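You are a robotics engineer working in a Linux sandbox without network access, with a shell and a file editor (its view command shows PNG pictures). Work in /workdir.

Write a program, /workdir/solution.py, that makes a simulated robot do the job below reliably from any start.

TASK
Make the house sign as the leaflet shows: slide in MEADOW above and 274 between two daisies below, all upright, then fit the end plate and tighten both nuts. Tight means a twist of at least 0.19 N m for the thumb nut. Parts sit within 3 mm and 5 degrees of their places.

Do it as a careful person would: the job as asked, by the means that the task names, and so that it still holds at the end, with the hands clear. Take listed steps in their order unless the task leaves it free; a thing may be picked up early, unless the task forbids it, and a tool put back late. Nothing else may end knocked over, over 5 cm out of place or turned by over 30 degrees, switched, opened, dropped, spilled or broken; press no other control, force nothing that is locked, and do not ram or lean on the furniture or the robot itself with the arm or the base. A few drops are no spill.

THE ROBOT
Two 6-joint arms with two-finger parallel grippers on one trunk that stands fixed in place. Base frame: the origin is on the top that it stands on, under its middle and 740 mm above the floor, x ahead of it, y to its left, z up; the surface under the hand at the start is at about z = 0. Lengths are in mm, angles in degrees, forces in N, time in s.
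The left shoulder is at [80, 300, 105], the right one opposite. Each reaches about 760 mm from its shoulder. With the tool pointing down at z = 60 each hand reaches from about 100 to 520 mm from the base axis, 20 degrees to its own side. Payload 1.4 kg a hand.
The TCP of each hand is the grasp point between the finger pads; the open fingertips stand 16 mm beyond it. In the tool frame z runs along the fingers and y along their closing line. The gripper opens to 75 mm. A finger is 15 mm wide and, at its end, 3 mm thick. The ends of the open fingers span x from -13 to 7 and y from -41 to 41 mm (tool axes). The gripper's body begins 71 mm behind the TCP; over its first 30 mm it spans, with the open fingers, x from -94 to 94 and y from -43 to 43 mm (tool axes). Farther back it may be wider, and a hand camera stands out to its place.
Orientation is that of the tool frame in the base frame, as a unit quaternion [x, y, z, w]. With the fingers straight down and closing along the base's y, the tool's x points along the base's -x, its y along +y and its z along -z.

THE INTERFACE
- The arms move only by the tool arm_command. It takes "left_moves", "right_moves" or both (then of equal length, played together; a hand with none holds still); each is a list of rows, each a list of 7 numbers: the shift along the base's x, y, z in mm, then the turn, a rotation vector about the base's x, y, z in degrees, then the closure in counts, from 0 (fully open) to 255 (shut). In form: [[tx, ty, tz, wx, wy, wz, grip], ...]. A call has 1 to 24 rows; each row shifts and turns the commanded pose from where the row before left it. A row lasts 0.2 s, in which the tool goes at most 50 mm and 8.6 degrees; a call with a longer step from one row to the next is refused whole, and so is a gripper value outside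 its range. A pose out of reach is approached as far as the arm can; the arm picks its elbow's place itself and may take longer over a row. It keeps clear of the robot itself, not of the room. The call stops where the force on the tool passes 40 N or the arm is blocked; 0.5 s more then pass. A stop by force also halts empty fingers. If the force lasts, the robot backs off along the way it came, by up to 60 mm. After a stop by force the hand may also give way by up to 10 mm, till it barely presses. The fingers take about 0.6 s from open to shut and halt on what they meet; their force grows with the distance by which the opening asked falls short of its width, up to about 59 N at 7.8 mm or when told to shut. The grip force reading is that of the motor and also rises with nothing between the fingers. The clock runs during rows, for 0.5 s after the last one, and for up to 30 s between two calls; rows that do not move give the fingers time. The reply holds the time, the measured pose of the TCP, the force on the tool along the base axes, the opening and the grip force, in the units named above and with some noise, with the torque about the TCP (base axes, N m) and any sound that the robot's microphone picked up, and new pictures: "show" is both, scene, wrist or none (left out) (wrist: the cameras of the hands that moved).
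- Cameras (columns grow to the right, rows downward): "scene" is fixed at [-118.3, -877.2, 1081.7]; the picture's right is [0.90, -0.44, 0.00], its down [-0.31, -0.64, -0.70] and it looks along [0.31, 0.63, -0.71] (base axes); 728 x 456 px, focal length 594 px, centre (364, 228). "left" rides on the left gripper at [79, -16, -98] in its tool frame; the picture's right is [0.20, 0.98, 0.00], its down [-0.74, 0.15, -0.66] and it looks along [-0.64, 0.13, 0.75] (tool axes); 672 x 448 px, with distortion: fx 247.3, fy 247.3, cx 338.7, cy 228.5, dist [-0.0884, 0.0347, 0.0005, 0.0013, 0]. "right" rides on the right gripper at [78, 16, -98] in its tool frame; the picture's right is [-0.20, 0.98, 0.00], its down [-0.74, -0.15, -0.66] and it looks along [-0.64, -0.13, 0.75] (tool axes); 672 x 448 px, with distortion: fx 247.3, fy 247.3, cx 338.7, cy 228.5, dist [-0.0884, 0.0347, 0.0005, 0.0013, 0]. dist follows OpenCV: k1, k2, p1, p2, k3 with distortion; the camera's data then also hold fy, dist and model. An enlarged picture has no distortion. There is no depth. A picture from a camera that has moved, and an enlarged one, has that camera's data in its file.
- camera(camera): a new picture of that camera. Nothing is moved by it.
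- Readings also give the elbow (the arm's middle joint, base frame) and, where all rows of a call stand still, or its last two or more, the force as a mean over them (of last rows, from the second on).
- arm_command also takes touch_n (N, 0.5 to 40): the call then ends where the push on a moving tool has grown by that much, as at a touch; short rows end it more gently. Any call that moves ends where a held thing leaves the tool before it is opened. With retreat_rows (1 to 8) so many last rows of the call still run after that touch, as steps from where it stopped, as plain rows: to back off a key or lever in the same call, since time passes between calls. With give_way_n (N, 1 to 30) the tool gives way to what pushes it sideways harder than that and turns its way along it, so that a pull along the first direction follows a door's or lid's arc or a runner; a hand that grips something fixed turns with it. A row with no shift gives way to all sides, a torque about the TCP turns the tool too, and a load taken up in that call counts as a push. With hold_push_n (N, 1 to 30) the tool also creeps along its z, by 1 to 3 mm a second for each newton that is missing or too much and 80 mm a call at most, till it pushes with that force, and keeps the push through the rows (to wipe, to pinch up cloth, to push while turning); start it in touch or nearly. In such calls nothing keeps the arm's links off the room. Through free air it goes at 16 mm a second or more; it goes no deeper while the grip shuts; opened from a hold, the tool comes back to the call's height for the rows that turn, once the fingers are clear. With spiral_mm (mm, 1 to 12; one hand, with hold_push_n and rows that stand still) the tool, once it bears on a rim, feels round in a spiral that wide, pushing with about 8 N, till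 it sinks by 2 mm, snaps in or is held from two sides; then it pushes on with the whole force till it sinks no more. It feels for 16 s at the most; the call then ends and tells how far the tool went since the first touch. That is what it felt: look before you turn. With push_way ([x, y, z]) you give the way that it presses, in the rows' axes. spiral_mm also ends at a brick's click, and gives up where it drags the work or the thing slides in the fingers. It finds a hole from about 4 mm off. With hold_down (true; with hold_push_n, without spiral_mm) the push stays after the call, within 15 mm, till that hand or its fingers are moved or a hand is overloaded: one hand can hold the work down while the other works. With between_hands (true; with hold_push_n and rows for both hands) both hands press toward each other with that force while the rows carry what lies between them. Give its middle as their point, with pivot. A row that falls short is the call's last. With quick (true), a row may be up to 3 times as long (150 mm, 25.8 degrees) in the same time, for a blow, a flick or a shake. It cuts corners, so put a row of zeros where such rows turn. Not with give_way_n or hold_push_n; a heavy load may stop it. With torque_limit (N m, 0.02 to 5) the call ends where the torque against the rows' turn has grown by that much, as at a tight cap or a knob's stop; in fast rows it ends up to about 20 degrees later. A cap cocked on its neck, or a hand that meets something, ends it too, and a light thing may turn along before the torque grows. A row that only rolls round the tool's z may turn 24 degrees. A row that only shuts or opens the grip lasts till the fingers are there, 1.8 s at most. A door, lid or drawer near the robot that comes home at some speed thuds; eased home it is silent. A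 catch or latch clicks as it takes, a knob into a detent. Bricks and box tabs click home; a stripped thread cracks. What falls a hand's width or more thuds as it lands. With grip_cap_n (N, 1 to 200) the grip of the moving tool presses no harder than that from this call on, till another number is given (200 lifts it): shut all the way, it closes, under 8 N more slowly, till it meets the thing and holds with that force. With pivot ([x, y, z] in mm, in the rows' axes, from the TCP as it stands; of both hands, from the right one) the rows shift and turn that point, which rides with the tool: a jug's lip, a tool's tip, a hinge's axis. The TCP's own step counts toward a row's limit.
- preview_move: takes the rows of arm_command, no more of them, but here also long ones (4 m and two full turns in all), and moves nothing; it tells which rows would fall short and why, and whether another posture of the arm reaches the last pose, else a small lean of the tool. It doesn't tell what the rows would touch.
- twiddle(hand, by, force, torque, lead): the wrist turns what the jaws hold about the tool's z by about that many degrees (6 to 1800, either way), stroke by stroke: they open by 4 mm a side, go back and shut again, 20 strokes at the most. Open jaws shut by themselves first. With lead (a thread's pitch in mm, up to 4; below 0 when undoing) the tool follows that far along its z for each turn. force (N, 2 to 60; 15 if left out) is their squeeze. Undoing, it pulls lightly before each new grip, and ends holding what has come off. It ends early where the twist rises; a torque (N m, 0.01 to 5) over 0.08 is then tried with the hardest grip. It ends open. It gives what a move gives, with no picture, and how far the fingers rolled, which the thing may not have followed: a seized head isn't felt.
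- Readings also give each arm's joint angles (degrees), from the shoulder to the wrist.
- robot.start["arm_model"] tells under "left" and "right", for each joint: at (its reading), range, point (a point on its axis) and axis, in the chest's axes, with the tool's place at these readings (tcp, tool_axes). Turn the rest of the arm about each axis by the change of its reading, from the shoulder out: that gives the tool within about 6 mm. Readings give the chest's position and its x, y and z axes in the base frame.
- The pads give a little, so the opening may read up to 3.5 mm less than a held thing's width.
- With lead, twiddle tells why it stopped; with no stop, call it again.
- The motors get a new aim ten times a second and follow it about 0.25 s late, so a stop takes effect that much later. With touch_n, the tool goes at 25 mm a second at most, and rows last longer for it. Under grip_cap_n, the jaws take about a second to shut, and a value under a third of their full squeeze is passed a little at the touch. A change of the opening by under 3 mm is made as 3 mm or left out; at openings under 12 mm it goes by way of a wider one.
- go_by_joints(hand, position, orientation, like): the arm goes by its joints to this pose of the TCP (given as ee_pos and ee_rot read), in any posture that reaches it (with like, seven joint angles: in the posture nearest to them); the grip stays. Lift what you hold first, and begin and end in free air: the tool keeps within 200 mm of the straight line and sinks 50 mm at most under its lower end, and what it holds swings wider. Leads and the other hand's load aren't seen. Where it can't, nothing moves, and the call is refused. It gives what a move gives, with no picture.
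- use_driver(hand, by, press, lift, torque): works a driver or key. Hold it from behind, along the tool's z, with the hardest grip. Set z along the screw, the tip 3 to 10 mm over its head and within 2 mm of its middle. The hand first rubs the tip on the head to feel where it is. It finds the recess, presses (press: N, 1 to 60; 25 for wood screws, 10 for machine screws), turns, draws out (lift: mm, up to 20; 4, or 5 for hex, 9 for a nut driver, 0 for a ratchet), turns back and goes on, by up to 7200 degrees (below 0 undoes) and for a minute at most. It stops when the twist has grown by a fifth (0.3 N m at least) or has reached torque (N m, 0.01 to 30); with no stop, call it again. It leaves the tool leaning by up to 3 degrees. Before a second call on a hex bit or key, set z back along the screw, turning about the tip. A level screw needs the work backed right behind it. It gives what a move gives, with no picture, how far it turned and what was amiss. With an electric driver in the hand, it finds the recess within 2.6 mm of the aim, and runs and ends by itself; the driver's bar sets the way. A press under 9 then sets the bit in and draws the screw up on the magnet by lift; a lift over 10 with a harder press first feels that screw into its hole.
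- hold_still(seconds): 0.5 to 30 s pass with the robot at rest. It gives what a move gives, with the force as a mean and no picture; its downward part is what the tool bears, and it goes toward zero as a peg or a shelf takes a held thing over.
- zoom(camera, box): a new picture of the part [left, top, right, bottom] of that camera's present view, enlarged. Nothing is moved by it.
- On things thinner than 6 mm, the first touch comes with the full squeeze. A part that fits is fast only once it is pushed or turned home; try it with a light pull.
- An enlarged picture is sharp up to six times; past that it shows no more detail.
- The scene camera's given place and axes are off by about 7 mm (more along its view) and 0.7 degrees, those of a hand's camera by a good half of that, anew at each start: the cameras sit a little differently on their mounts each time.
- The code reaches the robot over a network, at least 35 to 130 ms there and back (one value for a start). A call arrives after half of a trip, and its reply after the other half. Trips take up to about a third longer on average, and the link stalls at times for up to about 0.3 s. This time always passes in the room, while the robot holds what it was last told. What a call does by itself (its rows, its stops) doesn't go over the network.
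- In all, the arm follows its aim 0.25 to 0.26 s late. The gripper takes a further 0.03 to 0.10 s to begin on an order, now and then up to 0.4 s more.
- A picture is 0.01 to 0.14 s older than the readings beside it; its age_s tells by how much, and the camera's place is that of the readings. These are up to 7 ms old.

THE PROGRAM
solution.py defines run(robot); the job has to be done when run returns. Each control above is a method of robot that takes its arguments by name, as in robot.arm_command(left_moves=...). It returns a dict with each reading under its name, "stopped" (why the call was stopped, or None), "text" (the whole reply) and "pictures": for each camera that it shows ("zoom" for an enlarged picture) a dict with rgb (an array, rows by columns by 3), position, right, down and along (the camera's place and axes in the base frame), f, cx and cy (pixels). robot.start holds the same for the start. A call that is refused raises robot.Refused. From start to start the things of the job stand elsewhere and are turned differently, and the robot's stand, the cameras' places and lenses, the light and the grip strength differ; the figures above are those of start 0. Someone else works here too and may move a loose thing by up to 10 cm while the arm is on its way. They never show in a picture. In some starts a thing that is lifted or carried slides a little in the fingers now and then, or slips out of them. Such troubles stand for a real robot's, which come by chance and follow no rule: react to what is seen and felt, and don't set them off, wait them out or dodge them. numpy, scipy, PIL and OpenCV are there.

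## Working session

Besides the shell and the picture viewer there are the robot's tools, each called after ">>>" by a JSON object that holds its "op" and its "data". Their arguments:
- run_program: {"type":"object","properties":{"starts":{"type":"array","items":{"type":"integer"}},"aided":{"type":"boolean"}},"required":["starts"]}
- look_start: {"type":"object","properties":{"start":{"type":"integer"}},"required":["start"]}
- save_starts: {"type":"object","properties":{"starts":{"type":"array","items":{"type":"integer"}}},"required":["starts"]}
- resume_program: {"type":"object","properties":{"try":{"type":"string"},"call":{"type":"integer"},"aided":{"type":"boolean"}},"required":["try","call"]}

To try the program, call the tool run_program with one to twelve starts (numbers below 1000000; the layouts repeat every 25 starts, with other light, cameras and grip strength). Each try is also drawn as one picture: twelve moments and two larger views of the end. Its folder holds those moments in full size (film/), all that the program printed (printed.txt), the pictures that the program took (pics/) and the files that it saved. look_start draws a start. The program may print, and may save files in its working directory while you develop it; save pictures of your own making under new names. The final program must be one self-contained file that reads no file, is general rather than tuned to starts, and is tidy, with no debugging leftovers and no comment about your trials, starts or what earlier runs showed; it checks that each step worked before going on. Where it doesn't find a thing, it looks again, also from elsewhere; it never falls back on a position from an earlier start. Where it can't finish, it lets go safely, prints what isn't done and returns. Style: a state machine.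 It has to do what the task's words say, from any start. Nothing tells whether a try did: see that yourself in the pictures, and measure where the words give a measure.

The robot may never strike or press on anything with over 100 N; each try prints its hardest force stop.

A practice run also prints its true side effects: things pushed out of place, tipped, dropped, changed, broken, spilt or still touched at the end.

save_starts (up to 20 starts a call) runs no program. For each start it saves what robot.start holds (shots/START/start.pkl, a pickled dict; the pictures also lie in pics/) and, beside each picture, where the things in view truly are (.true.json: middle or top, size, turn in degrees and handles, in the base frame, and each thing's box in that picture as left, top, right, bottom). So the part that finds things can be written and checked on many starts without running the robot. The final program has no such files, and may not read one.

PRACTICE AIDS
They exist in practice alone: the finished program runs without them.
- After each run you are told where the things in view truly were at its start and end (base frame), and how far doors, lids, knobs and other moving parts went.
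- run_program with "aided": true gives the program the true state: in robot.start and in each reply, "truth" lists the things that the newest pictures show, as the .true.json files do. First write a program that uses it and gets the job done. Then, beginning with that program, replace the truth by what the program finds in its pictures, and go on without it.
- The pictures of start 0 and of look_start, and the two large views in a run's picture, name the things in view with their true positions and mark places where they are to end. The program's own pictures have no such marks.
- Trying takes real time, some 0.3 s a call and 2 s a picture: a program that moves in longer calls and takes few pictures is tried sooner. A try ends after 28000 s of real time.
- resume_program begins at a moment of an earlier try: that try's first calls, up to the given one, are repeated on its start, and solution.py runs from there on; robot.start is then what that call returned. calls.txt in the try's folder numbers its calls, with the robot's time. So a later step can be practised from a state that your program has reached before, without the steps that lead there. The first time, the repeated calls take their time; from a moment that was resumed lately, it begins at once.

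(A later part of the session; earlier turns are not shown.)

```bash
cd /workdir; sed -n 408,480p runs/034_start25/log.txt | cut -c1-150; echo; sed -n 362,412p runs/033_start21/log.txt | cut -c1-150
```

```text
-- check_plate plate #542 711s
frame v091 0.99/348 [-1.4 -0.1  0.1  0.1 -0.1  0.2]
inspect v092 0.85/115 [131.7  -0.6  16.3   8.2  -1.7 179.6] left 0
-- take_again plate #545 713s
-- choose plate #545 713s
grip left 14 0 0.00 [129.8  14.4  16.5]
-- approach plate #545 713s
measure v093 0.88/124 0.86/121
at [-1.   0.2  0.5 -1.4  1.6 -0.5]
-- grasp plate #547 716s
lowered [0.2 0.2 2.7] 0.17 [-0.5, -0.6, 1.2]
lowered [ 0.1 -0.1  2.3] 0.15 [-0.6, -0.9, 2.6]
gap 13.50 14
-- carry plate #552 721s
to True [131.    0.   17.7] 180.00
-- lay_plate plate #553 722s
hold v094 0.90/92 [-0.7 -1.1 -0.8  1.3  0.1 -0.2]
frame v095 1.00/341 [-0.9 -0.7 -0.1  0.1 -0.2  0.1]
over [-0.6 -0.3 -0.3] 0.06
lowered [ 0.3 -0.7 -0.3] 0.26 [-0.4, 0.0, -1.4]
lowered [ 0.3 -0.7  8.8] 0.61 [-0.8, -2.8, 8.7]
lowered [ 1.3 -1.   8.5] 0.78 [0.3, -1.7, 6.5]
SETBACK the end plate does not go down on the studs
-- recover plate #563 733s
-- choose plate #565 736s
-- carry plate #565 736s
to True [131.    0.   17.7] 180.00
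-- lay_plate plate #565 736s
hold v096 0.92/94 [-0.1 -0.7  1.5  0.4 -0.1  0.1]
frame v097 1.00/338 [-1.4 -0.1  0.4  0.1 -0.1  0.2]
over [-0.  -0.1  0.5] 0.09
lowered [-0.2 -1.2  7.7] 0.39 [0.6, -2.7, 6.7]
lowered [-0.1  0.7 -0.2] 0.14 [-0.6, 0.6, -1.6]
lowered [-0.6 -0.6  9.6] 0.51 [-0.3, -0.1, 7.2]
lowered [ 0.7 -0.9  9.4] 0.70 [0.7, 0.6, 6.9]
SETBACK the end plate does not go down on the studs
-- recover plate #576 755s
-- choose plate #578 757s
-- carry plate #578 757s
to True [131.    0.   17.7] 180.00
-- lay_plate plate #578 757s
hold v098 0.96/111 [-0.   0.4  0.3 -0.   0.1  0. ]
frame v099 1.00/338 [-1.5 -0.1  0.1  0.1 -0.   0.1]
over [ 0.4 -0.1  0.1] 0.16
lowered [-1.4 -0.2  1.5] 0.34 [0.0, 0.5, -1.0]
lowered [-0.2 -0.6 10. ] 0.62 [-0.5, -1.7, 9.0]
lowered [ 0.8 -0.9 10. ] 0.67 [-0.2, -1.4, 6.4]
SETBACK the end plate does not go down on the studs
-- recover plate #588 770s
-- choose plate #590 772s
-- carry plate #590 772s
to False [250. 200.   0.] 60.00
-- put_down plate #591 775s
hold v100 0.96/109 [ 0.4  0.  -0.5  0.1  0.1  0.1]
lowered [ 0.2 -1.   1.9] 0.20 [0.0, 1.0, 1.7]
-- choose plate #597 779s
grip left 14 0 0.00 [250.2 198.9   0. ]
-- approach plate #597 780s
measure v101 0.96/150
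at [ 0.4 -0.2  0.1  0.   0.   0.1]
-- grasp plate #600 781s
lowered [ 0.2 -0.1  1. ] 0.26 [-0.6, 0.8, -0.3]
gap 13.50 14
-- carry plate #604 785s
to True [131.    0.   17.7] 180.00
-- lay_plate plate #605 788s
hold v102 0.90/94 [-0.8  0.1 -0.6 -0.2 -0.1  0.1]
frame v103 1.00/340 [-0.2 -0.1  0.   0.1 -0.1 -0.1]
over [-0.1 -0.5 -0.2] 0.03
lowered [-0.6 -1.1 -0.9] 0.17 [0.5, 0.7, -1.4]
lowered [-0.1 -0.9  9.8] 0.35 [-0.8, -1.9, 7.7]
lowered [ 0.7 -0.8  2.9] 0.22 [1.2, -1.6, 3.0]
-- check_plate plate #616 800s

-- check_tile daisy #503 661s
frame v082 1.00/492 [-1.1  0.9  0.9 -0.1 -0.   0.2]
inspect v083 0.86/62 [ 82.4 -32.8  14.1   0.   -0.1  -0.1] left 0
-- advance daisy #506 663s
-- choose plate #506 663s
grip left 14 0 0.22 [480.4 128.2   0. ]
-- approach plate #506 663s
measure v084 0.99/157
at [-0.1 -1.1 -0.2  0.   0.   0.3]
-- grasp plate #509 666s
lowered [-1.1 -0.6 -0.4] 0.16 [0.0, 0.5, 1.1]
gap 13.60 14
-- carry plate #515 670s
to True [131.    0.   17.7] 180.00
-- lay_plate plate #516 672s
hold v085 0.99/103 [-0.6  1.8  1.4 -0.2  0.  -0.2]
frame v086 0.90/297 [ 0.4 -0.7 -0.   0.1  0.  -0.1]
over [ 0.5 -0.1 -0.2] 0.21
lowered [-0.6  1.2 -3.8] 0.46 [-1.7, 1.9, -2.4]
lowered [-0.7  0.9  9.5] 0.27 [3.2, -0.8, 7.8]
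lowered [-0.8  3.1  9.4] 0.23 [0.3, 2.3, 4.6]
SETBACK the end plate does not go down on the studs
-- recover plate #522 680s
-- choose plate #524 682s
-- carry plate #524 682s
to True [131.    0.   17.7] 180.00
-- lay_plate plate #524 682s
hold v087 0.99/102 [ 0.   0.  -0.   0.2  0.1  0.2]
frame v088 0.89/296 [ 0.4 -0.4 -0.3 -0.   0.1  0.1]
over [-0.4  0.1 -0.4] 0.17
lowered [-0.6  1.  -1.2] 0.32 [-1.1, 1.0, -2.9]
lowered [-1.4  1.   9.7] 0.28 [3.2, -2.2, 7.3]
lowered [-1.3  2.9  9.6] 0.12 [-1.9, 2.5, 1.5]
SETBACK the end plate does not go down on the studs
-- recover plate #533 692s
-- choose plate #535 695s
-- carry plate #535 695s
to True [131.    0.   17.7] 180.00
-- lay_plate plate #535 695s
hold v089 1.00/103 [0.  0.  0.1 0.1 0.  0.2]
frame v090 0.90/300 [-0.  -0.7 -0.5  0.   0.1  0. ]
over [ 0.1  0.  -0.6] 0.19
lowered [ 0.   0.1 -1. ] 0.23 [0.2, -0.5, -1.5]
lowered [ 0.4 -0.3  2.6] 0.23 [1.5, 0.5, 4.9]
-- check_plate plate #545 706s
frame v091 0.89/305 [ 0.3  0.1 -0.3  0.1  0.1 -0. ]
inspect v092 0.96/135 [ 131.4    0.1   18.5    0.     0.6 -180. ] left 0
-- advance plate #548 709s
-- choose nut #548 709s
grip right 24.50 0 0.41 [349.1 -75.2   0. ]
-- approach nut #548 711s
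```

```bash
cd /workdir; cat src/b_arm.py
```

```text
# ---------------------------------------------------------------- arms

# Joints: azimuth, shoulder, elbow, wrist pitch, wrist yaw, roll.
JOINT_AXES = (2, 1, 1, 1, 0, 2)
JOINT_OFFSETS = ((20, 0, 0), (0, 0, 264), (-60, 0, 245), (0, 0, 74.1), (0, 0, 0))
TCP_OFFSET = np.array([44, 0, 166.2])
JOINT_LOW = np.array([-125, -80, 26, -86, -80, -116.0])
JOINT_HIGH = np.array([125, 112, 172, 86.5, 80, 116.0])
JOINT_MIDDLE = np.array([0, 25, 80, 70, 0, 0.0])
LINK_MASSES = ((1, (0, 0, 132), 1.4), (2, (-55, 0, 125), 1.0), (3, (0, 0, 50), 0.45),
               (4, (0, 0, 10), 0.4), (5, (10, 0, 70), 0.8))
FRICTION = np.array([0.17, 0.35, 0.42, 0.27, 0.2, 0.2])
OPEN, TIP = 75.0, 16.0


class Arm:
    """One arm: its kinematics, what is learnt about its errors, and its moves.

    Joint vectors q are always as the motors read them. `error` holds, for each joint, a zero
    offset, a gain and a flex under gravity, and then small twists of the tool and of the foot.
    """

    ERROR_MEAN = np.r_[[0] * 6, [0] * 6, 0, 0, 0, 1.0, 0.3, 0.3, [0] * 6, 0, 0, 0, 0, -0.7, 0]
    ERROR_SPREAD = np.r_[0.6, 1.2, 1.5, 2.5, 2, 2.5, 0.4, 1.2, 1, 1.5, 1.5, 0.3, 0.01, 0.3, 0.5, 1, 1, 0.5,
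                         1.2, 1.2, 1.2, 0.3, 0.3, 0.3, 12, 3, 2, 0.3, 0.5, 0.01]

    def __init__(self, robot, name):
        self.robot, self.name = robot, name
        model = robot.start["arm_model"][name]
        self.side = 1 if name == "left" else -1
        self.axis_sign = np.sign(model["axis"][0][2])
        self.base = np.round(np.add(robot.start["chest position"], [*model["point"][0][:2], 0]))
        self.error = self.ERROR_MEAN.copy()
        self.mount = nominal_mount(self.side)
        self.drag = np.c_[np.zeros(6), FRICTION, np.zeros((6, 2))]
        self.drag_cov = np.tile(np.diag([0.35, 0.09, 0.08, 0.02]) ** 2, (6, 1, 1))
        self.closure = 0
        self.read(robot.start)
        self.command, self.in_step = self.chain(self.q)[-1], False

    # -- kinematics

    def chain(self, q):
        """Poses of the six links and of the TCP."""
        links = [shift(*self.base) @ turn(2, q[..., 0])]
        for j, offset in enumerate(JOINT_OFFSETS, 1):
            links.append(links[-1] @ shift(*offset) @ turn(JOINT_AXES[j], q[..., j]))
        return links + [links[-1] @ shift(*TCP_OFFSET)]

    def angles(self, T):
        """Joint angles of the ideal arm for TCP poses; NaN where they are out of reach."""
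        wrist = T[..., :3, 3] - T[..., :3, :3] @ TCP_OFFSET - self.base
        azimuth = np.degrees(np.arctan2(wrist[..., 1], wrist[..., 0]))
        local = turn(2, -azimuth) @ T
        yaw = -np.degrees(np.arcsin(np.clip(local[..., 1, 2], -1, 1)))
        pitch = np.arctan2(local[..., 0, 2], local[..., 2, 2])
        out = length(wrist[..., :2]) - JOINT_OFFSETS[0][0] - JOINT_OFFSETS[3][2] * np.sin(pitch)
        up = wrist[..., 2] - JOINT_OFFSETS[3][2] * np.cos(pitch)
        upper, fore = length(np.array(JOINT_OFFSETS[1:3]))
        cosine = (out ** 2 + up ** 2 - upper ** 2 - fore ** 2) / (2 * upper * fore)
        bend = np.arccos(np.where(np.abs(cosine) <= 1, cosine, np.nan))
        shoulder = np.degrees(np.arctan2(out, up) - np.arctan2(fore * np.sin(bend), upper + fore * cosine))
        elbow = np.degrees(bend + np.arctan2(-JOINT_OFFSETS[2][0], JOINT_OFFSETS[2][2]))
        pitch = np.degrees(pitch)
        roll = yaw_of(turn(0, -yaw) @ turn(1, -pitch) @ local)
        return np.stack([azimuth, shoulder, elbow, wrap(pitch - shoulder - elbow), yaw, roll], -1)

    def gravity(self, q):
        """Torque of gravity on each joint, N m."""
        links, torque = self.chain(q), np.zeros(np.shape(q))
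        for link, centre, mass in LINK_MASSES:
            point = links[link][..., :3, :3] @ centre + links[link][..., :3, 3]
            for j in range(1, link + 1):
                axis, lever = links[j][..., :3, JOINT_AXES[j]], point - links[j][..., :3, 3]
                torque[..., j] += (axis[..., 1] * lever[..., 0] - axis[..., 0] * lever[..., 1]) * mass * 9.81e-3
        return torque

    def error_terms(self, q):
        return np.stack([np.ones(np.shape(q)), np.radians(q - JOINT_MIDDLE), self.gravity(q)], -2)

    def deviation(self, q):
        return (self.error_terms(q) * self.error[:18].reshape(3, 6)).sum(-2)

    def footing(self):
        return shift(*self.base) @ twist(self.error[24:]) @ shift(*-self.base)

    def links(self, q):
        """True poses of the six links and of the TCP."""
        footing = self.footing()
        return [footing @ link for link in self.chain(q + self.deviation(q))]

    def tool(self, q=None):
        """True pose of the TCP."""
        q = self.q if q is None else q
        return self.footing() @ self.chain(q + self.deviation(q))[-1] @ twist(self.error[18:24])

    def solve(self, T):
        """Joint readings at which the TCP truly has the pose T; NaN beyond the joints' limits."""
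        ideal = self.angles(inv(self.footing()) @ T @ inv(twist(self.error[18:24])))
        q = ideal - self.deviation(ideal - self.deviation(ideal))
        return np.where(((q >= JOINT_LOW) & (q <= JOINT_HIGH)).all(-1, keepdims=True), q, np.nan)

    # -- readings

    def read(self, reply):
        """Take the joint angles from a reply, refined by the finer reading of the TCP's place."""
        r, s = reply[self.name + "_joint angles"], self.axis_sign
        q = np.array([s * r[0], r[1], r[3], r[4], s * (r[5] - 90), s * r[6]])
        places = self.chain(q + np.r_[np.zeros((1, 6)), 0.01 * np.eye(6)])[-1][:, :3, 3]
        J = (places[1:] - places[0]).T / 0.01
        self.q = q + J.T @ np.linalg.solve(J @ J.T + 3 * np.eye(3), reply[self.name + "_ee_pos"] - places[0])
        self.gap = reply[self.name + "_finger_gap"]
        self.reply = reply

    # -- joint friction: how far the command has to lead a joint

    def drag_terms(self, q, heading):
        torque = self.gravity(q)
        return np.stack([np.ones(np.shape(q)), heading, torque, heading * np.abs(torque)], -1)

    def lead(self, q, heading):
        return (self.drag_terms(q, heading) * self.drag).sum(-1)

    def learn_drag(self, before, heading):
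        """Kalman update from a free move that began at `before` and ended along `heading`."""
        travel = self.q - before
        terms, lag = self.drag_terms(self.q, heading), self.angles(self.command) - self.q
        self.drag_cov[:, 0, 0] += 0.025 ** 2 + (0.0012 * length(travel)) ** 2
        self.drag_cov[:, 1, 1] += 0.008 ** 2
        for j in np.flatnonzero(np.abs(heading) == 1):
            surprise = lag[j] - terms[j] @ self.drag[j]
            if travel[j] * heading[j] > 0.04 or surprise * heading[j] > 0:
                spread = self.drag_cov[j] @ terms[j]
                gain = spread / (terms[j] @ spread + 0.14 ** 2)
                self.drag[j] += gain * np.clip(surprise, -0.6, 0.6)
                self.drag_cov[j] -= np.outer(gain, spread)

    # -- moves

    def rows(self, aims, quick):
        """Rows that lead the commanded pose through joint aims, and the pose each one ends in."""
        rows, ends, T = [], [], self.command
        for a, b in zip([self.angles(T), *aims], aims):
            step = untwist(inv(self.chain(a)[-1]) @ self.chain(b)[-1])
            count = int(max(length(step[:3]) / 46, length(step[3:]) / 8.1) / (3 if quick else 1)) + 1
            for goal in self.chain(np.linspace(a, b, count + 1)[1:])[-1]:
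                move = np.round(goal[:3, 3] - T[:3, 3], 1)
                spin = np.round(Rotation.from_matrix(goal[:3, :3] @ T[:3, :3].T).as_rotvec(degrees=True), 1)
                T = pose(Rotation.from_rotvec(spin, degrees=True).as_matrix() @ T[:3, :3], T[:3, 3] + move)
                rows.append([*move.tolist(), *spin.tolist(), self.closure])
                ends.append(T)
        return rows, ends

    def call(self, rows, **options):
        self.read(self.robot.arm_command(**{self.name + "_moves": rows}, **options))
        why = self.reply["stopped"] or ("a move fell short" if "short" in self.reply["text"] else None)
        if why:
            self.lose_step()
            raise (Resisted if "torque grew" in why else Blocked)(f"the {self.name} arm stopped: {why}")

    def lose_step(self):
        """The commanded pose is no longer known exactly."""
        self.command, self.in_step = self.chain(self.q + self.lead(self.q, np.zeros(6)))[-1], False

    def regain_step(self):
        """In free air, set the commanded pose anew where it is; close to its body the robot may refuse that."""
        if self.in_step:
            return
        position = np.round(self.command[:3, 3], 1)
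        orientation = np.round(Rotation.from_matrix(self.command[:3, :3]).as_quat(), 4)
        with contextlib.suppress(self.robot.Refused):
            self.read(self.robot.go_by_joints(hand=self.name, position=position.tolist(), orientation=orientation.tolist()))
            self.command, self.in_step = pose(Rotation.from_quat(orientation).as_matrix(), position), True

    def follow(self, path, free=True, **options):
        """Move through joint readings, leading each joint by its friction."""
        before = self.q
        steps = np.diff([before, *path], axis=0)
        headings = np.clip(steps * len(path) / 0.15, -1, 1)
        aims = np.clip(path + self.lead(path, headings), JOINT_LOW - 1, JOINT_HIGH + 1)
        rows, ends = self.rows(aims, options.get("quick"))
        for first in range(0, len(rows), 24):
            self.call(rows[first:first + 24], **options)
            self.command = ends[first:first + 24][-1]
        if free and self.in_step:
            self.learn_drag(before, headings[-1] * (np.abs(headings[len(path) // 2:].mean(0)) == 1))

    def sweep(self, postures):
        """Joint-space path through postures, slowing toward its end."""
        path = [self.q]
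        for goal in postures:
            trial = self.chain(np.linspace(path[-1], goal, 21))[-1]
            turns = Rotation.from_matrix(np.swapaxes(trial[:-1, :3, :3], 1, 2) @ trial[1:, :3, :3]).magnitude()
            pace = max(length(np.diff(trial[:, :3, 3], axis=0)).max() / 40, np.degrees(turns.max()) / 7.3)
            path += list(np.linspace(path[-1], goal, int(20 * pace) + 2)[1:])
        return np.array(path[1:-1] + [path[-1] + share * (path[-2] - path[-1]) for share in (0.4, 0.12, 0)])

    def straight(self, goal, pace=12.0):
        """Joint readings along a straight line of the TCP, at most `pace` mm a row."""
        start = self.tool()
        way = untwist(inv(start) @ goal)
        count = max(int(max(length(way[:3]) / pace, length(way[3:]) / 5)) + 1, 3)
        path = self.solve(np.array([start @ twist(way * share) for share in np.arange(1, count + 1) / count]))
        if np.isnan(path[-1]).any():
            raise Blocked(f"a pose is beyond the {self.name} arm's reach")
        return path[~np.isnan(path[:, 0])]

    def miss(self, goal):
        """How far the TCP is from a pose: shift along the base's axes and angle."""
        T = self.tool()
        return T[:3, 3] - goal[:3, 3], length(untwist(inv(goal) @ T)[3:])

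    def settle(self, goal, within=0.7, tries=5):
        """Go straight to a pose in free air, correcting until the readings agree."""
        for _ in range(tries):
            offset, angle = self.miss(goal)
            if length(offset) < within and angle < 0.5 * within:
                break
            self.follow(self.straight(goal))

    def want_gap(self, gap):
        """The fingers go to this opening with the next rows."""
        self.closure = int(round(np.clip(255 * (1 - gap / OPEN), 0, 255)))

    def set_gap(self, gap, **options):
        self.want_gap(gap)
        self.call([[0, 0, 0, 0, 0, 0, self.closure]], **options)


def nominal_mount(side):
    """Pose of a hand camera (x right, y down, z along the view) in its tool frame."""
    return shift(78.7, -16.4 * side, -97.8) @ turn(2, 90 - 11.7 * side) @ turn(0, -41.03)


def upright(yaw, lean=0.0):
    """Tool pointing down, its camera toward -x at yaw 0, the fingers leaning away from the camera."""
    return turn(2, yaw) @ turn(1, 180 - np.asarray(lean))
```

```bash
cd /workdir; sed -n 386,408p runs/034_start25/log.txt | cut -c1-150; sed -n 480,486p runs/034_start25/log.txt | cut -c1-150; sed -n 1,60p src/c_shapes.py | cut -c1-160; ls runs/034_start25/dbg | grep -E "v09[0-5]"; grep -h -A3 "^over" runs/03[1-4]*/log.txt | head -0; for f in runs/03[1-4]*/log.txt; do awk -v f=$f '/-- lay_plate/{p=1} /-- check_plate|-- recover/{if(p)print f, s; p=0; s=""} p&&/^lowered/{s=s" | "$0}' $f | sed 's/lowered//g; s/runs\///; s/\/log.txt//' | cut -c1-200; done
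```

```text
push 100.17 [2.  0.6 0. ] [-1.4, -2.9, 0.3] 1.64
push 87.00 [10.9  1.3  0.5] [-4.2, -2.0, -0.6] 1.14
-- check_tile daisy #516 684s
frame v086 0.98/416 [-1.5  0.1  0.   0.3  0.1 -0.1]
inspect v087 0.99/81 [ 82.1 -32.8  13.9   0.   -0.1   0.4] right 0
-- advance daisy #519 686s
-- choose plate #519 686s
grip left 14 0 0.06 [465.9  86.1   0. ]
-- approach plate #519 687s
measure v088 0.97/145
at [ 0.7 -1.1  0.9  0.   0.   0. ]
-- grasp plate #523 692s
lowered [-0.6  1.6 -1.6] 0.36 [1.3, -1.0, 1.0]
gap 13.50 14
-- carry plate #530 697s
to True [131.    0.   17.7] 180.00
-- lay_plate plate #531 700s
hold v089 0.95/98 [-0.4  0.1  0.9 -0.5  0.1  0.2]
frame v090 1.00/339 [-0.5  0.6  0.4  0.1  0.1 -0.1]
over [-0.3 -0.5 -0.2] 0.29
lowered [-0.4  1.   0. ] 0.35 [-0.3, -0.7, -0.4]
lowered [-0.4  0.1  2.1] 0.20 [0.3, 1.5, 0.9]
-- check_plate plate #542 711s
-- check_plate plate #616 800s
frame v104 0.99/349 [-0.5  0.3  0.   0.1 -0.   0.1]
inspect v105 0.89/119 [131.9  -0.8  19.7   0.2   0.1 179.9] left 0
-- advance plate #619 802s
-- choose nut #619 802s
grip right 24.50 0 0.04 [ 351.1 -145.9    0. ]
-- approach nut #619 805s


# ---------------------------------------------------------------- shapes

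# In the sign frame's own axes x runs toward its open end and y toward the upper row.
TILE_LENGTH, TILE_THICK, BEVEL, BAND_Y, WAVE_Y = 55.0, 8.0, 0.6, 21.2, -19.5
FLOOR, RAIL_TOP, LIP_TOP, STUD_TOP = 14.4, 17.7, 25.9, 38.0
CHANNEL_END, CHANNEL_Y = 105.2, 33.2
STUD_X, STUD_Y, STUD_RADIUS = 131.0, 67.4, 2.9
PLATE_THICK, NUT_RADIUS, NUT_BOSS, NUT_HEIGHT = 8.0, 12.25, 4.0, 13.0
LIPS, RAILS = ((-7.6, 7.6), (58.6, 74.1), (-74.1, -58.6)), ((-5, 5), (61.4, 74.1), (-74.1, -61.4))
NEAR_SIDE, ANY_SIDE, FAR_SIDE = 1, 0, -1


def segment(a, b, outward, step=4.0):
    """Edge samples as rows of point, tangent and outward direction."""
    a, b = np.array(a, float), np.array(b, float)
    count = max(2, int(length(b - a) / step))
    points = a + (np.arange(count)[:, None] + 0.5) / count * (b - a)
    return np.c_[points, np.tile(np.r_[(b - a) / length(b - a), outward], (count, 1))]


def rectangle(x0, x1, y0, y1, z, step=4.0):
    """Edge samples that run counterclockwise."""
    sides = (((x1, y0 + 1), (x1, y1 - 1), X), ((x1 - 1, y1), (x0 + 1, y1), Y),
             ((x0, y1 - 1), (x0, y0 + 1), -X), ((x0 + 1, y0), (x1 - 1, y0), -Y))
    return np.vstack([segment((*a, z), (*b, z), outward, step) for a, b, outward in sides])


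def circle(x, y, z, radius, count):
    spokes = turn(2, np.arange(count) * 360 / count)
    return np.c_[(x, y, z) + radius * spokes[:, :3, 0], spokes[:, :3, 1], spokes[:, :3, 0]]


def box(x0, x1, y0, y1, z0, z1):
    return [(x0, min(y0, y1), z0), (x1, max(y0, y1), z1)]


def corners(extent):
    return grid(*np.transpose(extent))


def hidden(eye, points, boxes):
    """Which points are hidden from the eye by one of the boxes."""
    ray = (eye - points)[:, None] + 1e-9
    a, b = (boxes[:, 0] + 0.15 - points[:, None]) / ray, (boxes[:, 1] - 0.15 - points[:, None]) / ray
    enter, leave = np.minimum(a, b).max(2), np.maximum(a, b).min(2)
    return ((leave > np.maximum(enter, 0)) & (enter < 1)).any(1)


class Shape:
    """Solid boxes, and groups of edges: (samples, the side on which they show, radius of their rounding)."""

    def __init__(self, boxes, groups, vertices=None):
        self.boxes, self.groups = np.array(boxes, float), groups
        self.vertices = corners(self.boxes[0]) if vertices is None else vertices
        self.half = self.boxes[:, 1, :2].max(0)
        self.samples = np.vstack([group[0] for group in groups])
        self.sides, self.radii = np.repeat([group[1:] for group in groups], [len(group[0]) for group in groups], 0).T

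v090_frame.jpg
v091_frame.jpg
v092_inspect.jpg
v093_measure.jpg
v094_hold.jpg
v095_frame.jpg
031_start10  |  [ 0.2  0.3 -0.5] 0.41 [1.0, -0.5, -1.1] |  [0.2 0.3 3. ] 0.32 [0.2, 0.0, 3.6]
031_start26  |  [-0.5  1.  -1.8] 0.39 [-1.0, -0.7, -1.7] |  [0.  0.8 1.3] 0.46 [0.1, 0.0, 2.2]
031_start36  |  [ 0.5  0.3 -0.8] 0.20 [-0.4, 0.2, -2.1] |  [0.7 0.6 1.9] 0.20 [1.1, -1.6, 3.2]
031_start8  |  [ 0.5  0.6 -1.4] 0.25 [-0.6, 0.3, -1.8] |  [0.3 0.3 9.6] 0.10 [3.9, -1.5, 8.8]
031_start8  |  [ 0.8 -0.1 -0.5] 0.36 [0.3, -0.1, -0.8] |  [0.9 0.5 9.4] 0.14 [4.6, -1.9, 7.7]
031_start8  |  [ 0.  -0.1  7.4] 0.25 [2.5, 0.0, 4.6] |  [ 0.  -0.2 -0.4] 0.14 [-0.5, 0.7, -1.5] |  [-0.1 -0.3  9.5] 0.09 [2.4, -2.1, 6.6]
031_start8  |  [-0.9  0.6 -0.8] 0.39 [-0.4, -0.3, -0.8] |  [-1.4  1.4  1.7] 0.67 [-0.1, 0.1, 0.3]
032_start14  |  [ 0.3 -0.3 -3.4] 0.27 [1.0, 0.1, -1.2] |  [0.5 0.4 1.2] 0.44 [-0.6, 1.4, 0.4]
032_start15  |  [-0.1  0.3 -1.3] 0.08 [-0.3, 0.4, -0.6] |  [1.2 0.4 7.7] 0.27 [-2.6, 0.1, 7.2] |  [1.4 2.2 7.4] 0.76 [-2.9, 0.5, 7.4]
032_start16 
032_start16  |  [0.2 0.7 2.9] 0.28 [0.1, 0.7, -2.4] |  [0.1 0.3 7.3] 0.84 [2.5, 2.4, 4.0] |  [0.5 2.3 6.2] 1.01 [0.6, 0.9, 3.3]
032_start9  |  [ 0.  -0.3 -0.2] 0.07 [0.4, 0.8, -1.5] |  [-0.   0.2  1.8] 0.12 [0.9, 0.5, 1.3]
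033_start13  |  [ 0.   0.7 -0.9] 0.21 [-0.4, 0.1, -1.3] |  [-0.1  1.3  1.4] 0.27 [-1.3, 1.5, 1.2]
033_start17  |  [ 0.1 -0.1 -0.5] 0.20 [0.1, 0.8, -0.6] |  [ 0.8 -0.   0.7] 0.15 [-0.4, 1.7, 1.7]
033_start19  |  [ 0.3  0.7 -0.8] 0.22 [1.9, -1.4, -1.6] |  [0.  0.4 1.9] 0.10 [0.3, 0.6, 1.7]
033_start20  |  [ 0.1  0.3 -0.9] 0.22 [-0.7, 0.0, -1.2] |  [-0.2  0.5  3.7] 0.13 [-0.1, 1.1, 2.3]
033_start21  |  [-0.6  1.2 -3.8] 0.46 [-1.7, 1.9, -2.4] |  [-0.7  0.9  9.5] 0.27 [3.2, -0.8, 7.8] |  [-0.8  3.1  9.4] 0.23 [0.3, 2.3, 4.6]
033_start21  |  [-0.6  1.  -1.2] 0.32 [-1.1, 1.0, -2.9] |  [-1.4  1.   9.7] 0.28 [3.2, -2.2, 7.3] |  [-1.3  2.9  9.6] 0.12 [-1.9, 2.5, 1.5]
033_start21  |  [ 0.   0.1 -1. ] 0.23 [0.2, -0.5, -1.5] |  [ 0.4 -0.3  2.6] 0.23 [1.5, 0.5, 4.9]
034_start22  |  [-0.1  0.1  0.4] 0.10 [0.0, -0.5, -0.6] |  [-0.2  0.2  2. ] 0.07 [2.9, -0.1, 2.2]
034_start23  |  [-1.1  0.4 -1.1] 0.50 [-0.2, 0.4, -1.3] |  [0.6 0.4 1.8] 0.16 [-0.2, 1.2, 3.8]
034_start24  |  [-0.3 -0.4 -3.6] 0.66 [0.6, 0.2, -1.9] |  [-0.7  0.5  0.6] 0.28 [-0.1, -1.2, 0.8]
034_start25  |  [-0.4  1.   0. ] 0.35 [-0.3, -0.7, -0.4] |  [-0.4  0.1  2.1] 0.20 [0.3, 1.5, 0.9]
034_start25  |  [ 0.3 -0.7 -0.3] 0.26 [-0.4, 0.0, -1.4] |  [ 0.3 -0.7  8.8] 0.61 [-0.8, -2.8, 8.7] |  [ 1.3 -1.   8.5] 0.78 [0.3, -1.7, 6.5]
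034_start25  |  [-0.2 -1.2  7.7] 0.39 [0.6, -2.7, 6.7] |  [-0.1  0.7 -0.2] 0.14 [-0.6, 0.6, -1.6] |  [-0.6 -0.6  9.6] 0.51 [-0.3, -0.1, 7.2] |  [ 0.7 -0.9  9.4] 0.70 [0.7, 0.6, 6.9]
034_start25  |  [-1.4 -0.2  1.5] 0.34 [0.0, 0.5, -1.0] |  [-0.2 -0.6 10. ] 0.62 [-0.5, -1.7, 9.0] |  [ 0.8 -0.9 10. ] 0.67 [-0.2, -1.4, 6.4]
034_start25  |  [-0.6 -1.1 -0.9] 0.17 [0.5, 0.7, -1.4] |  [-0.1 -0.9  9.8] 0.35 [-0.8, -1.9, 7.7] |  [ 0.7 -0.8  2.9] 0.22 [1.2, -1.6, 3.0]
```

```bash
cd /workdir/dev; python mont.py /tmp/m1.png 2 0.9 ../runs/034_start25/dbg/v092_inspect.jpg ../runs/034_start25/dbg/v093_measure.jpg ../runs/034_start25/dbg/v094_hold.jpg ../runs/034_start25/dbg/v105_inspect.jpg; sed -n 60,164p ../src/c_shapes.py | cut -c1-170 | grep -n -i -A14 "def plate_shape\|def plate"
```

```text
32:def plate_shape():
33-    return Shape([box(-25, 25, -78, 78, 0, PLATE_THICK), box(-7, 7, -22, 22, 0, 20)],
34-                 [(rectangle(-25, 25, -78, 78, PLATE_THICK, 2.5), ANY_SIDE, 0),
35-                  (rectangle(-25, 25, -78, 78, 0, 2.5), NEAR_SIDE, 0),
36-                  *((circle(0, y, PLATE_THICK, 3.75, 12), ANY_SIDE, 0) for y in (-STUD_Y, STUD_Y))])
37-
38-
39-def nut_shape():
40-    r = NUT_RADIUS
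41-    return Shape([box(-r, r, -r, r, 0, NUT_HEIGHT)],
42-                 [(circle(0, 0, NUT_HEIGHT, r, 60), ANY_SIDE, 0), (circle(0, 0, NUT_BOSS, r, 40), NEAR_SIDE, 0),
43-                  (circle(0, 0, NUT_HEIGHT, 3.3, 20), ANY_SIDE, 0)],
44-                 np.vstack([circle(0, 0, z, radius, 12)[:, :3] for z, radius in ((0, 8), (NUT_BOSS, r), (NUT_HEIGHT, r))]))
45-
46-
```

View /tmp/m1.png

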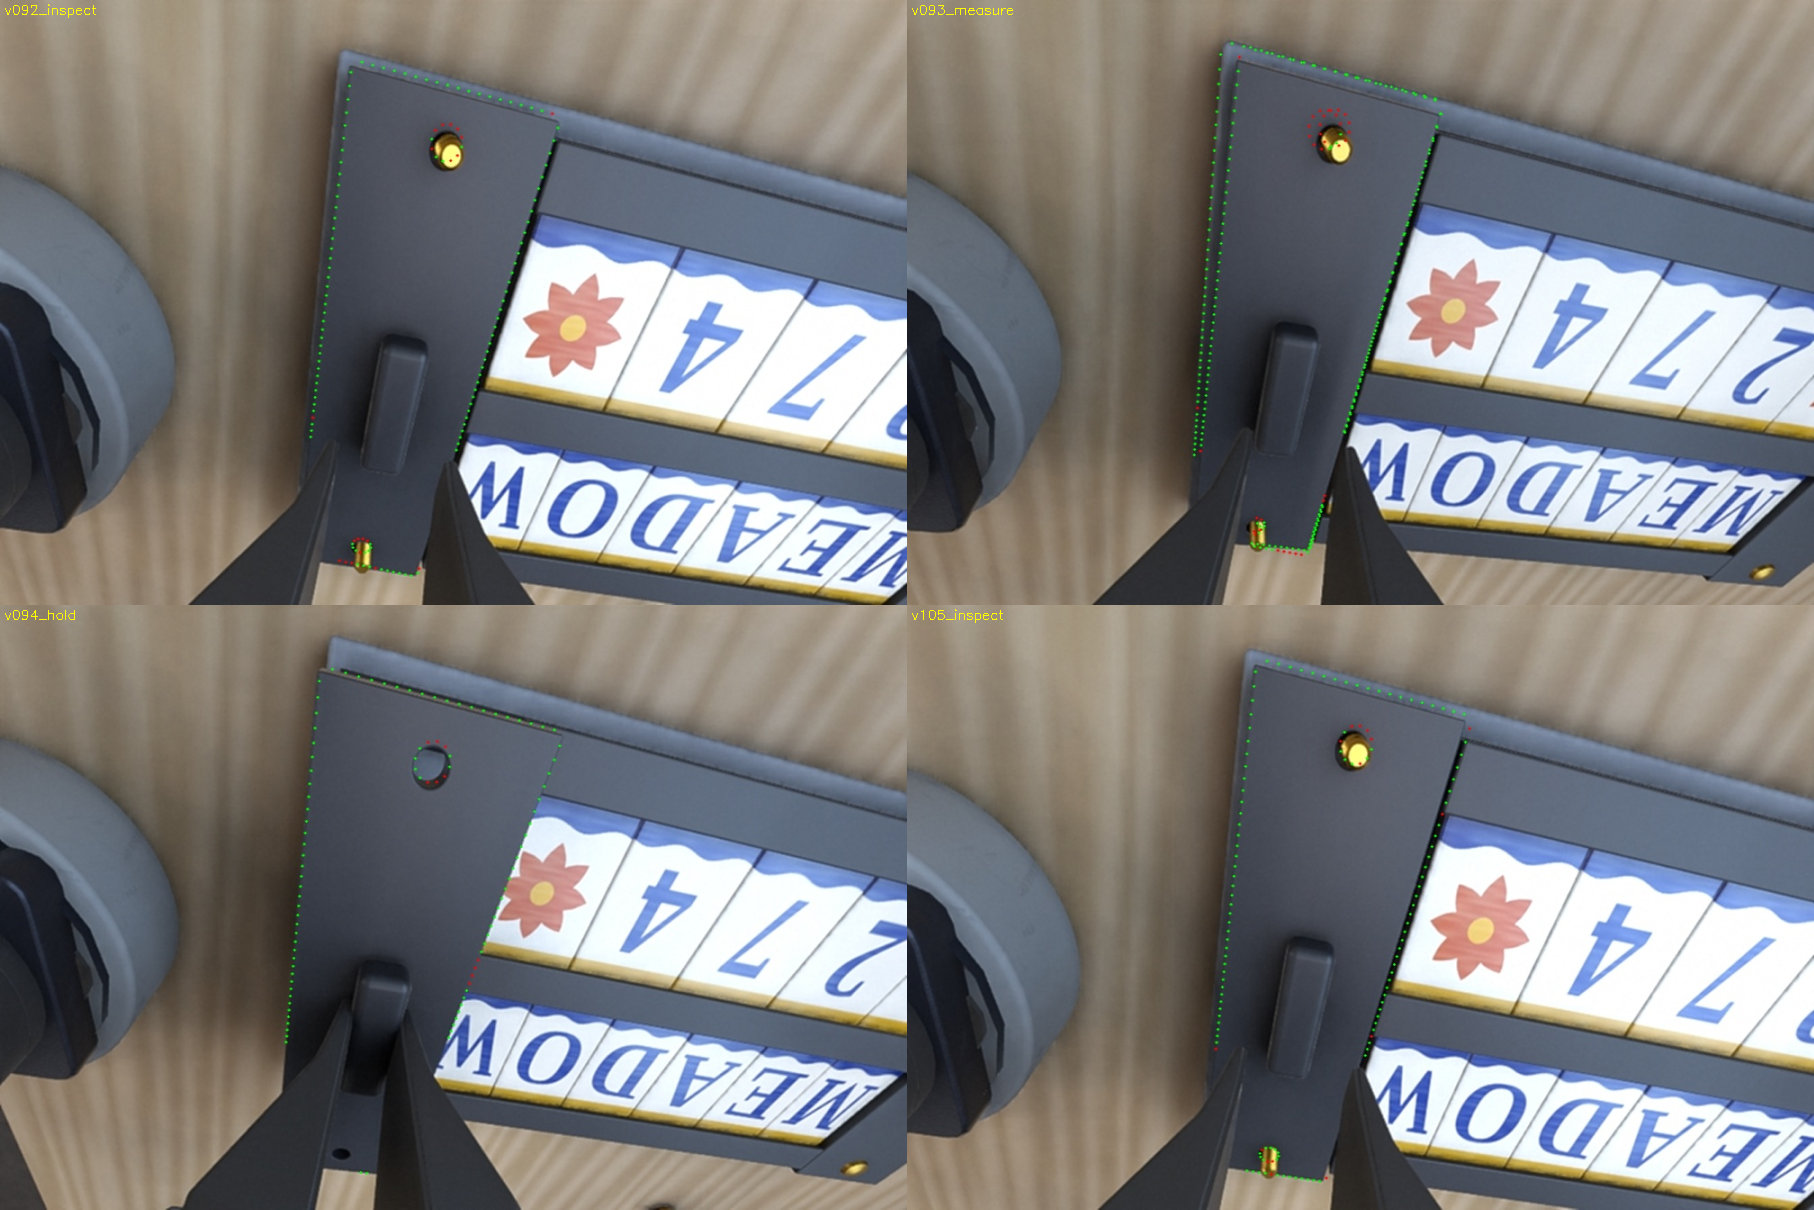

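```bash
cd /workdir; for f in runs/0{27,28,29,30,31,32,33,34}*/log.txt; do awk -v f=$f '/-- check_plate/{p=1} p&&/^inspect/{print f, $0; p=0}' $f | sed 's/runs\///; s/\/log.txt//' | cut -c1-200; done; grep -n "ON_STUDS\|ON_STUD\b\|^NEAR\|ASKEW\b.*=\|STEADY.*=" src/*.py | head; sed -n '/^def fit_slab/,/^def fit_stud/p' src/e_find.py
```

```text
027_start3 inspect v101 0.96/177 [130.9   0.9  18.1  -0.3   0.1  -0.1] left 0
027_start4 inspect v120 0.95/175 [131.1   0.1  18.1  -0.6  -0.8 179.8] left 0
029_start4 inspect v095 0.97/136 [ 131.8    0.4   17.5   -0.3    0.5 -180. ] left 0
029_start6 inspect v107 0.85/120 [131.5   0.5  18.3   0.1   0.4   0.1] right 0
029_start7 inspect v117 0.95/142 [ 131.5   -0.6   16.7    1.3   -1.3 -179.8] right 15
031_start10 inspect v097 0.95/123 [131.5   0.1  18.2   0.1   0.4 179.9] left 0
031_start26 inspect v259 0.91/128 [131.   -0.1  17.3   0.4   0.3  -0.1] left 0
031_start36 inspect v102 0.95/126 [131.3   0.8  17.6   0.3  -0.4 180. ] left 0
031_start8 inspect v103 0.96/123 [131.8  -0.6  18.2   0.1  -0.2   0.4] left 0
032_start14 inspect v096 0.94/129 [131.3  -0.1  17.9   0.3  -0.4 180. ] left 0
032_start15 inspect v105 0.93/126 [131.7   0.2  17.4   0.5  -0.1   0. ] right 0
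032_start16 inspect v096 0.96/134 [131.   -0.3  16.9   0.7   0.2  -0.1] right 0
032_start9 inspect v093 0.89/121 [ 131.4    0.2   18.3    0.1    0.6 -179.8] left 0
033_start13 inspect v096 0.91/127 [ 132.5   -0.9   18.9   -0.9    0.9 -179.9] left 0
033_start17 inspect v085 0.97/131 [132.1   0.4  16.6   0.9   0.    0.1] right 0
033_start19 inspect v095 0.93/129 [ 131.4    0.1   17.7   -0.4    0.6 -180. ] left 0
033_start20 inspect v099 0.95/123 [ 131.7   -0.7   18.4   -1.     0.1 -179.9] left 0
033_start21 inspect v092 0.96/135 [ 131.4    0.1   18.5    0.     0.6 -180. ] left 0
034_start22 inspect v094 0.95/133 [131.9  -0.1  17.9   0.4   0.4   0. ] left 0
034_start23 inspect v092 0.96/131 [131.8   0.3  17.    1.1   0.4   0. ] right 0
034_start24 inspect v095 0.95/131 [131.5  -0.3  17.8  -0.4  -0.   -0.1] right 15
034_start25 inspect v092 0.85/115 [131.7  -0.6  16.3   8.2  -1.7 179.6] left 0
034_start25 inspect v105 0.89/119 [131.9  -0.8  19.7   0.2   0.1 179.9] left 0
src/c_shapes.py:12:NEAR_SIDE, ANY_SIDE, FAR_SIDE = 1, 0, -1
src/e_find.py:6:ROUGH, LEVEL, NEAR, ASKEW = (10, 10, 25, 3, 3, 8), (10, 10, 8, 1.5, 1.5, 5), (8, 8, 4, 1, 1, 8), (8, 8, 10, 15, 15, 8)
src/e_find.py:7:STEADY, IN_CHANNEL = (5, 5, 2, 0.4, 0.4, 2), (8, 1.5, 0.5, 0.5, 0.5, 3)
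src/e_find.py:8:ON_STUD, ON_STUDS = (1, 1, 5, 1, 1, 1), (1, 1, 5, 3, 8, 1)
src/f_world.py:23:    UNSTEADY = np.array([1, 1, 1, 0.2, 0.2, 0.2])
src/f_world.py:42:    UNSTEADY = np.array([1, 1, 3, 0.05, 0.05, 0.05])
src/h_work.py:160:        fit = fit_slab(view, frame.label, inv(view.camera) @ frame.pose, STEADY, thorough=True)
src/i_job.py:281:        self.inspect(ON_STUDS)
src/i_job.py:305:        self.inspect(ON_STUD)
def fit_slab(view, label, place, spread, thorough=False):
    """The frame or the plate: first its outline against the wood, then all its edges, if need be from other starts."""
    shape, scale = SHAPES[label], view.scale(place)
    reaches = [round(reach * scale) for reach in 1.5 * spread[0] / np.array([1, 2, 4]) if reach > max(2, 2.5 / scale)]
    stages = edge_stages(view, shape, place, 2, 1.5, 1, 0.7)
    fit = view.fit(place, [(shape.outline, reach, WARMTH) for reach in reaches] + stages, spread)
    for reach in (10, 8)[:1 + thorough]:
        if fit.merit < 0.94 and (fit.share > 0.45 or thorough):
            for start in itertools.chain([place], view.likely_places(shape, fit.in_camera if fit.share > 0.5 else place, reach)):
                fit = max(fit, view.fit(place, stages, spread, start), key=lambda fit: fit.merit)
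                if fit.merit > 0.94:
                    break
    return fit.named(label, fit.share > 0.7 and fit.count > 110)


def fit_thing(view, label, T, spread):
    """The fit of a thing that is expected near the pose T; None if the view does not bear it out."""
    place = inv(view.camera) @ T
    if label in WIDTHS:
        return fit_tile(view, place, spread)
    return fit_loose_nut(view, place, spread) if label == "nut" else fit_slab(view, label, place, spread)


def fit_outline(view, label, place, spread):
    """The fit of a thing whose identity is known."""
    if label == "nut":
        return fit_nut(view, place, spread)
    return view.fit(place, edge_stages(view, SHAPES[label], place, 4, 2, 1, 0.7), spread)


def fit_known(view, label, T, spread):
    """The fit of a thing that should be at the pose T; its edges will do where glare hides the rest."""
    fit = fit_thing(view, label, T, spread)
    if fit:
        return fit if fit.label == label else None
    fit = fit_outline(view, label, inv(view.camera) @ T, spread)
    return fit.named(label, fit.share > 0.8 and fit.count > 40)


def fit_in_channel(view, label, T):
    """A tile under the lips, at the pose T or left behind on its way there; its face shows where."""
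    places = inv(view.camera) @ T @ shift(np.arange(-12, 61, 1.5))
    likeness = match_face(view, places, [label])[0, :, 0]
    if likeness.max() < 0.75:
        return fit_known(view, label, T, IN_CHANNEL)
    place = places[likeness.argmax()]
    fit = view.fit(place, edge_stages(view, SHAPES[label], place, 2, 1.5, 1, 1), IN_CHANNEL)
    return fit.named(label, fit.count > 20 and apart(fit.in_camera, place) < 3)


def fit_held(view, label, hold, mount):
    """A thing between the fingers, which may have slid and pitched along their faces; None if it is not seen."""
    def slid(nudges):
        x, z, pitch = nudges.T
        return inv(mount) @ shift(x, 0, z + TIP - 4) @ turn(1, pitch) @ shift(z=4 - TIP) @ inv(hold)
    closing = np.abs(hold[:3, 1]) > 0.7
    spread = (3, 3, 3, 3, 3) if label == "nut" else np.r_[np.where(closing, 0.8, 5), np.where(closing, 6, 0.8)]
    if label in WIDTHS:
        nudge = np.zeros(3)
        for step in (1, 0.33):
            nudges = nudge + step * grid(range(-12, 13, 3), range(-3, 10, 3), range(-24, 25, 8))
            likeness = match_face(view, slid(nudges), [label])[0, :, 0] - 0.003 * length(nudges / (1, 1, 2))
            nudge = nudges[likeness.argmax()]
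        if likeness.max() > 0.6:
            stages = edge_stages(view, SHAPES[label], slid(nudge), 1.5, 1, 0.7)
            fits = [view.fit(slid(nudge), stages, spread, slid(start)) for start in (nudge, nudge + 1.5 * X, nudge - 1.5 * X, 0 * X)]
            fit = max(fits, key=lambda fit: fit.share - 0.01 * length((fit.in_camera - slid(0 * X))[:3, 3]))
            return fit.named(label, fit.share > 0.6)
    best = Fit(None, None)
    for nudge in sorted(grid((0, -2, 2, -4, 4, -7, 7, -11, 11), (0, 6), (0, -12, 12, -24, 24)), key=length):
        best = max(best, fit_outline(view, label, slid(nudge), spread), key=lambda fit: fit.share * fit.count)
        if best.share > 0.9:
            break
    return best.named(label, best.share > 0.65)


def find(view, label, middle, reach, spread, base=0.0):
    """Fits of the things of a kind that lie at the height `base` around a place."""
    top, cell = (9, 2.0) if label == "nut" else (8, 3.0)
    plan = window(view, middle, reach, cell, base + top)
    fits = [fit_thing(view, label, shift(z=base) @ place, spread) for place in (plan.spot(label) if plan else [])]
    kept = []
    for fit in sorted(filter(None, fits), key=lambda fit: -fit.count):
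        if all(length(fit.in_camera[:3, 3] - other.in_camera[:3, 3]) > 20 for other in kept):
            kept.append(fit)
    return kept


def find_mount(view, side):
    """Pose of a hand camera in its tool frame, from the outline of the open fingers; None if unclear."""
    edges = []
    for finger, lines in FINGER_OUTLINES.items():
        for line, outward, step in zip(lines, (finger * Y, -finger * Y, Z), (1.2, 1.2, 0.23)):
            points = (np.array(line) + OPEN / 2 * Y) * (1, finger, 1)
            edges += [segment(a, b, outward, step) for a, b in zip(points, points[1:])]
    edges, expected = np.vstack(edges) * np.tile((1, side, 1), 3), inv(nominal_mount(side))
    nudges = grid(range(-10, 11), range(-9, 10), range(-10, 11, 2)) @ expected[:3, :3]
    normals = 2 * view.edge_normals(expected, edges[::3])[1]
    uv = view.pixels(apply(expected, edges[::3, :3] + nudges[:, None]))
    brightness = cv2.GaussianBlur(view.colour[..., 0], (0, 0), 1)
    contrast = np.clip(view.sample(brightness, uv + normals) - view.sample(brightness, uv - normals), -0.3, 0.5)
    fit = view.fit(expected, [(lambda eye: edges, reach, BRIGHTNESS) for reach in (4, 3, 2, 2)],
                   (10, 10, 10, 0.3, 0.3, 0.3), start=expected @ shift(*nudges[contrast.mean(1).argmax()]))
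    return inv(fit.in_camera) if fit.share > 0.8 else None


def hide_hand(view, mount, gap):
    for side in (1, -1):
        hull = finger_hull(side, gap)
        view.hide(apply(inv(mount), (hull[:, None] + grid((-1.5, 1.5), (-2, 2), (1,))).reshape(-1, 3)))
    view.hide(apply(inv(mount), corners(box(-90, 14, -60, 60, -100, -58))))awk: fatal: cannot open file `runs/028*/log.txt' for reading: No such file or directory
```

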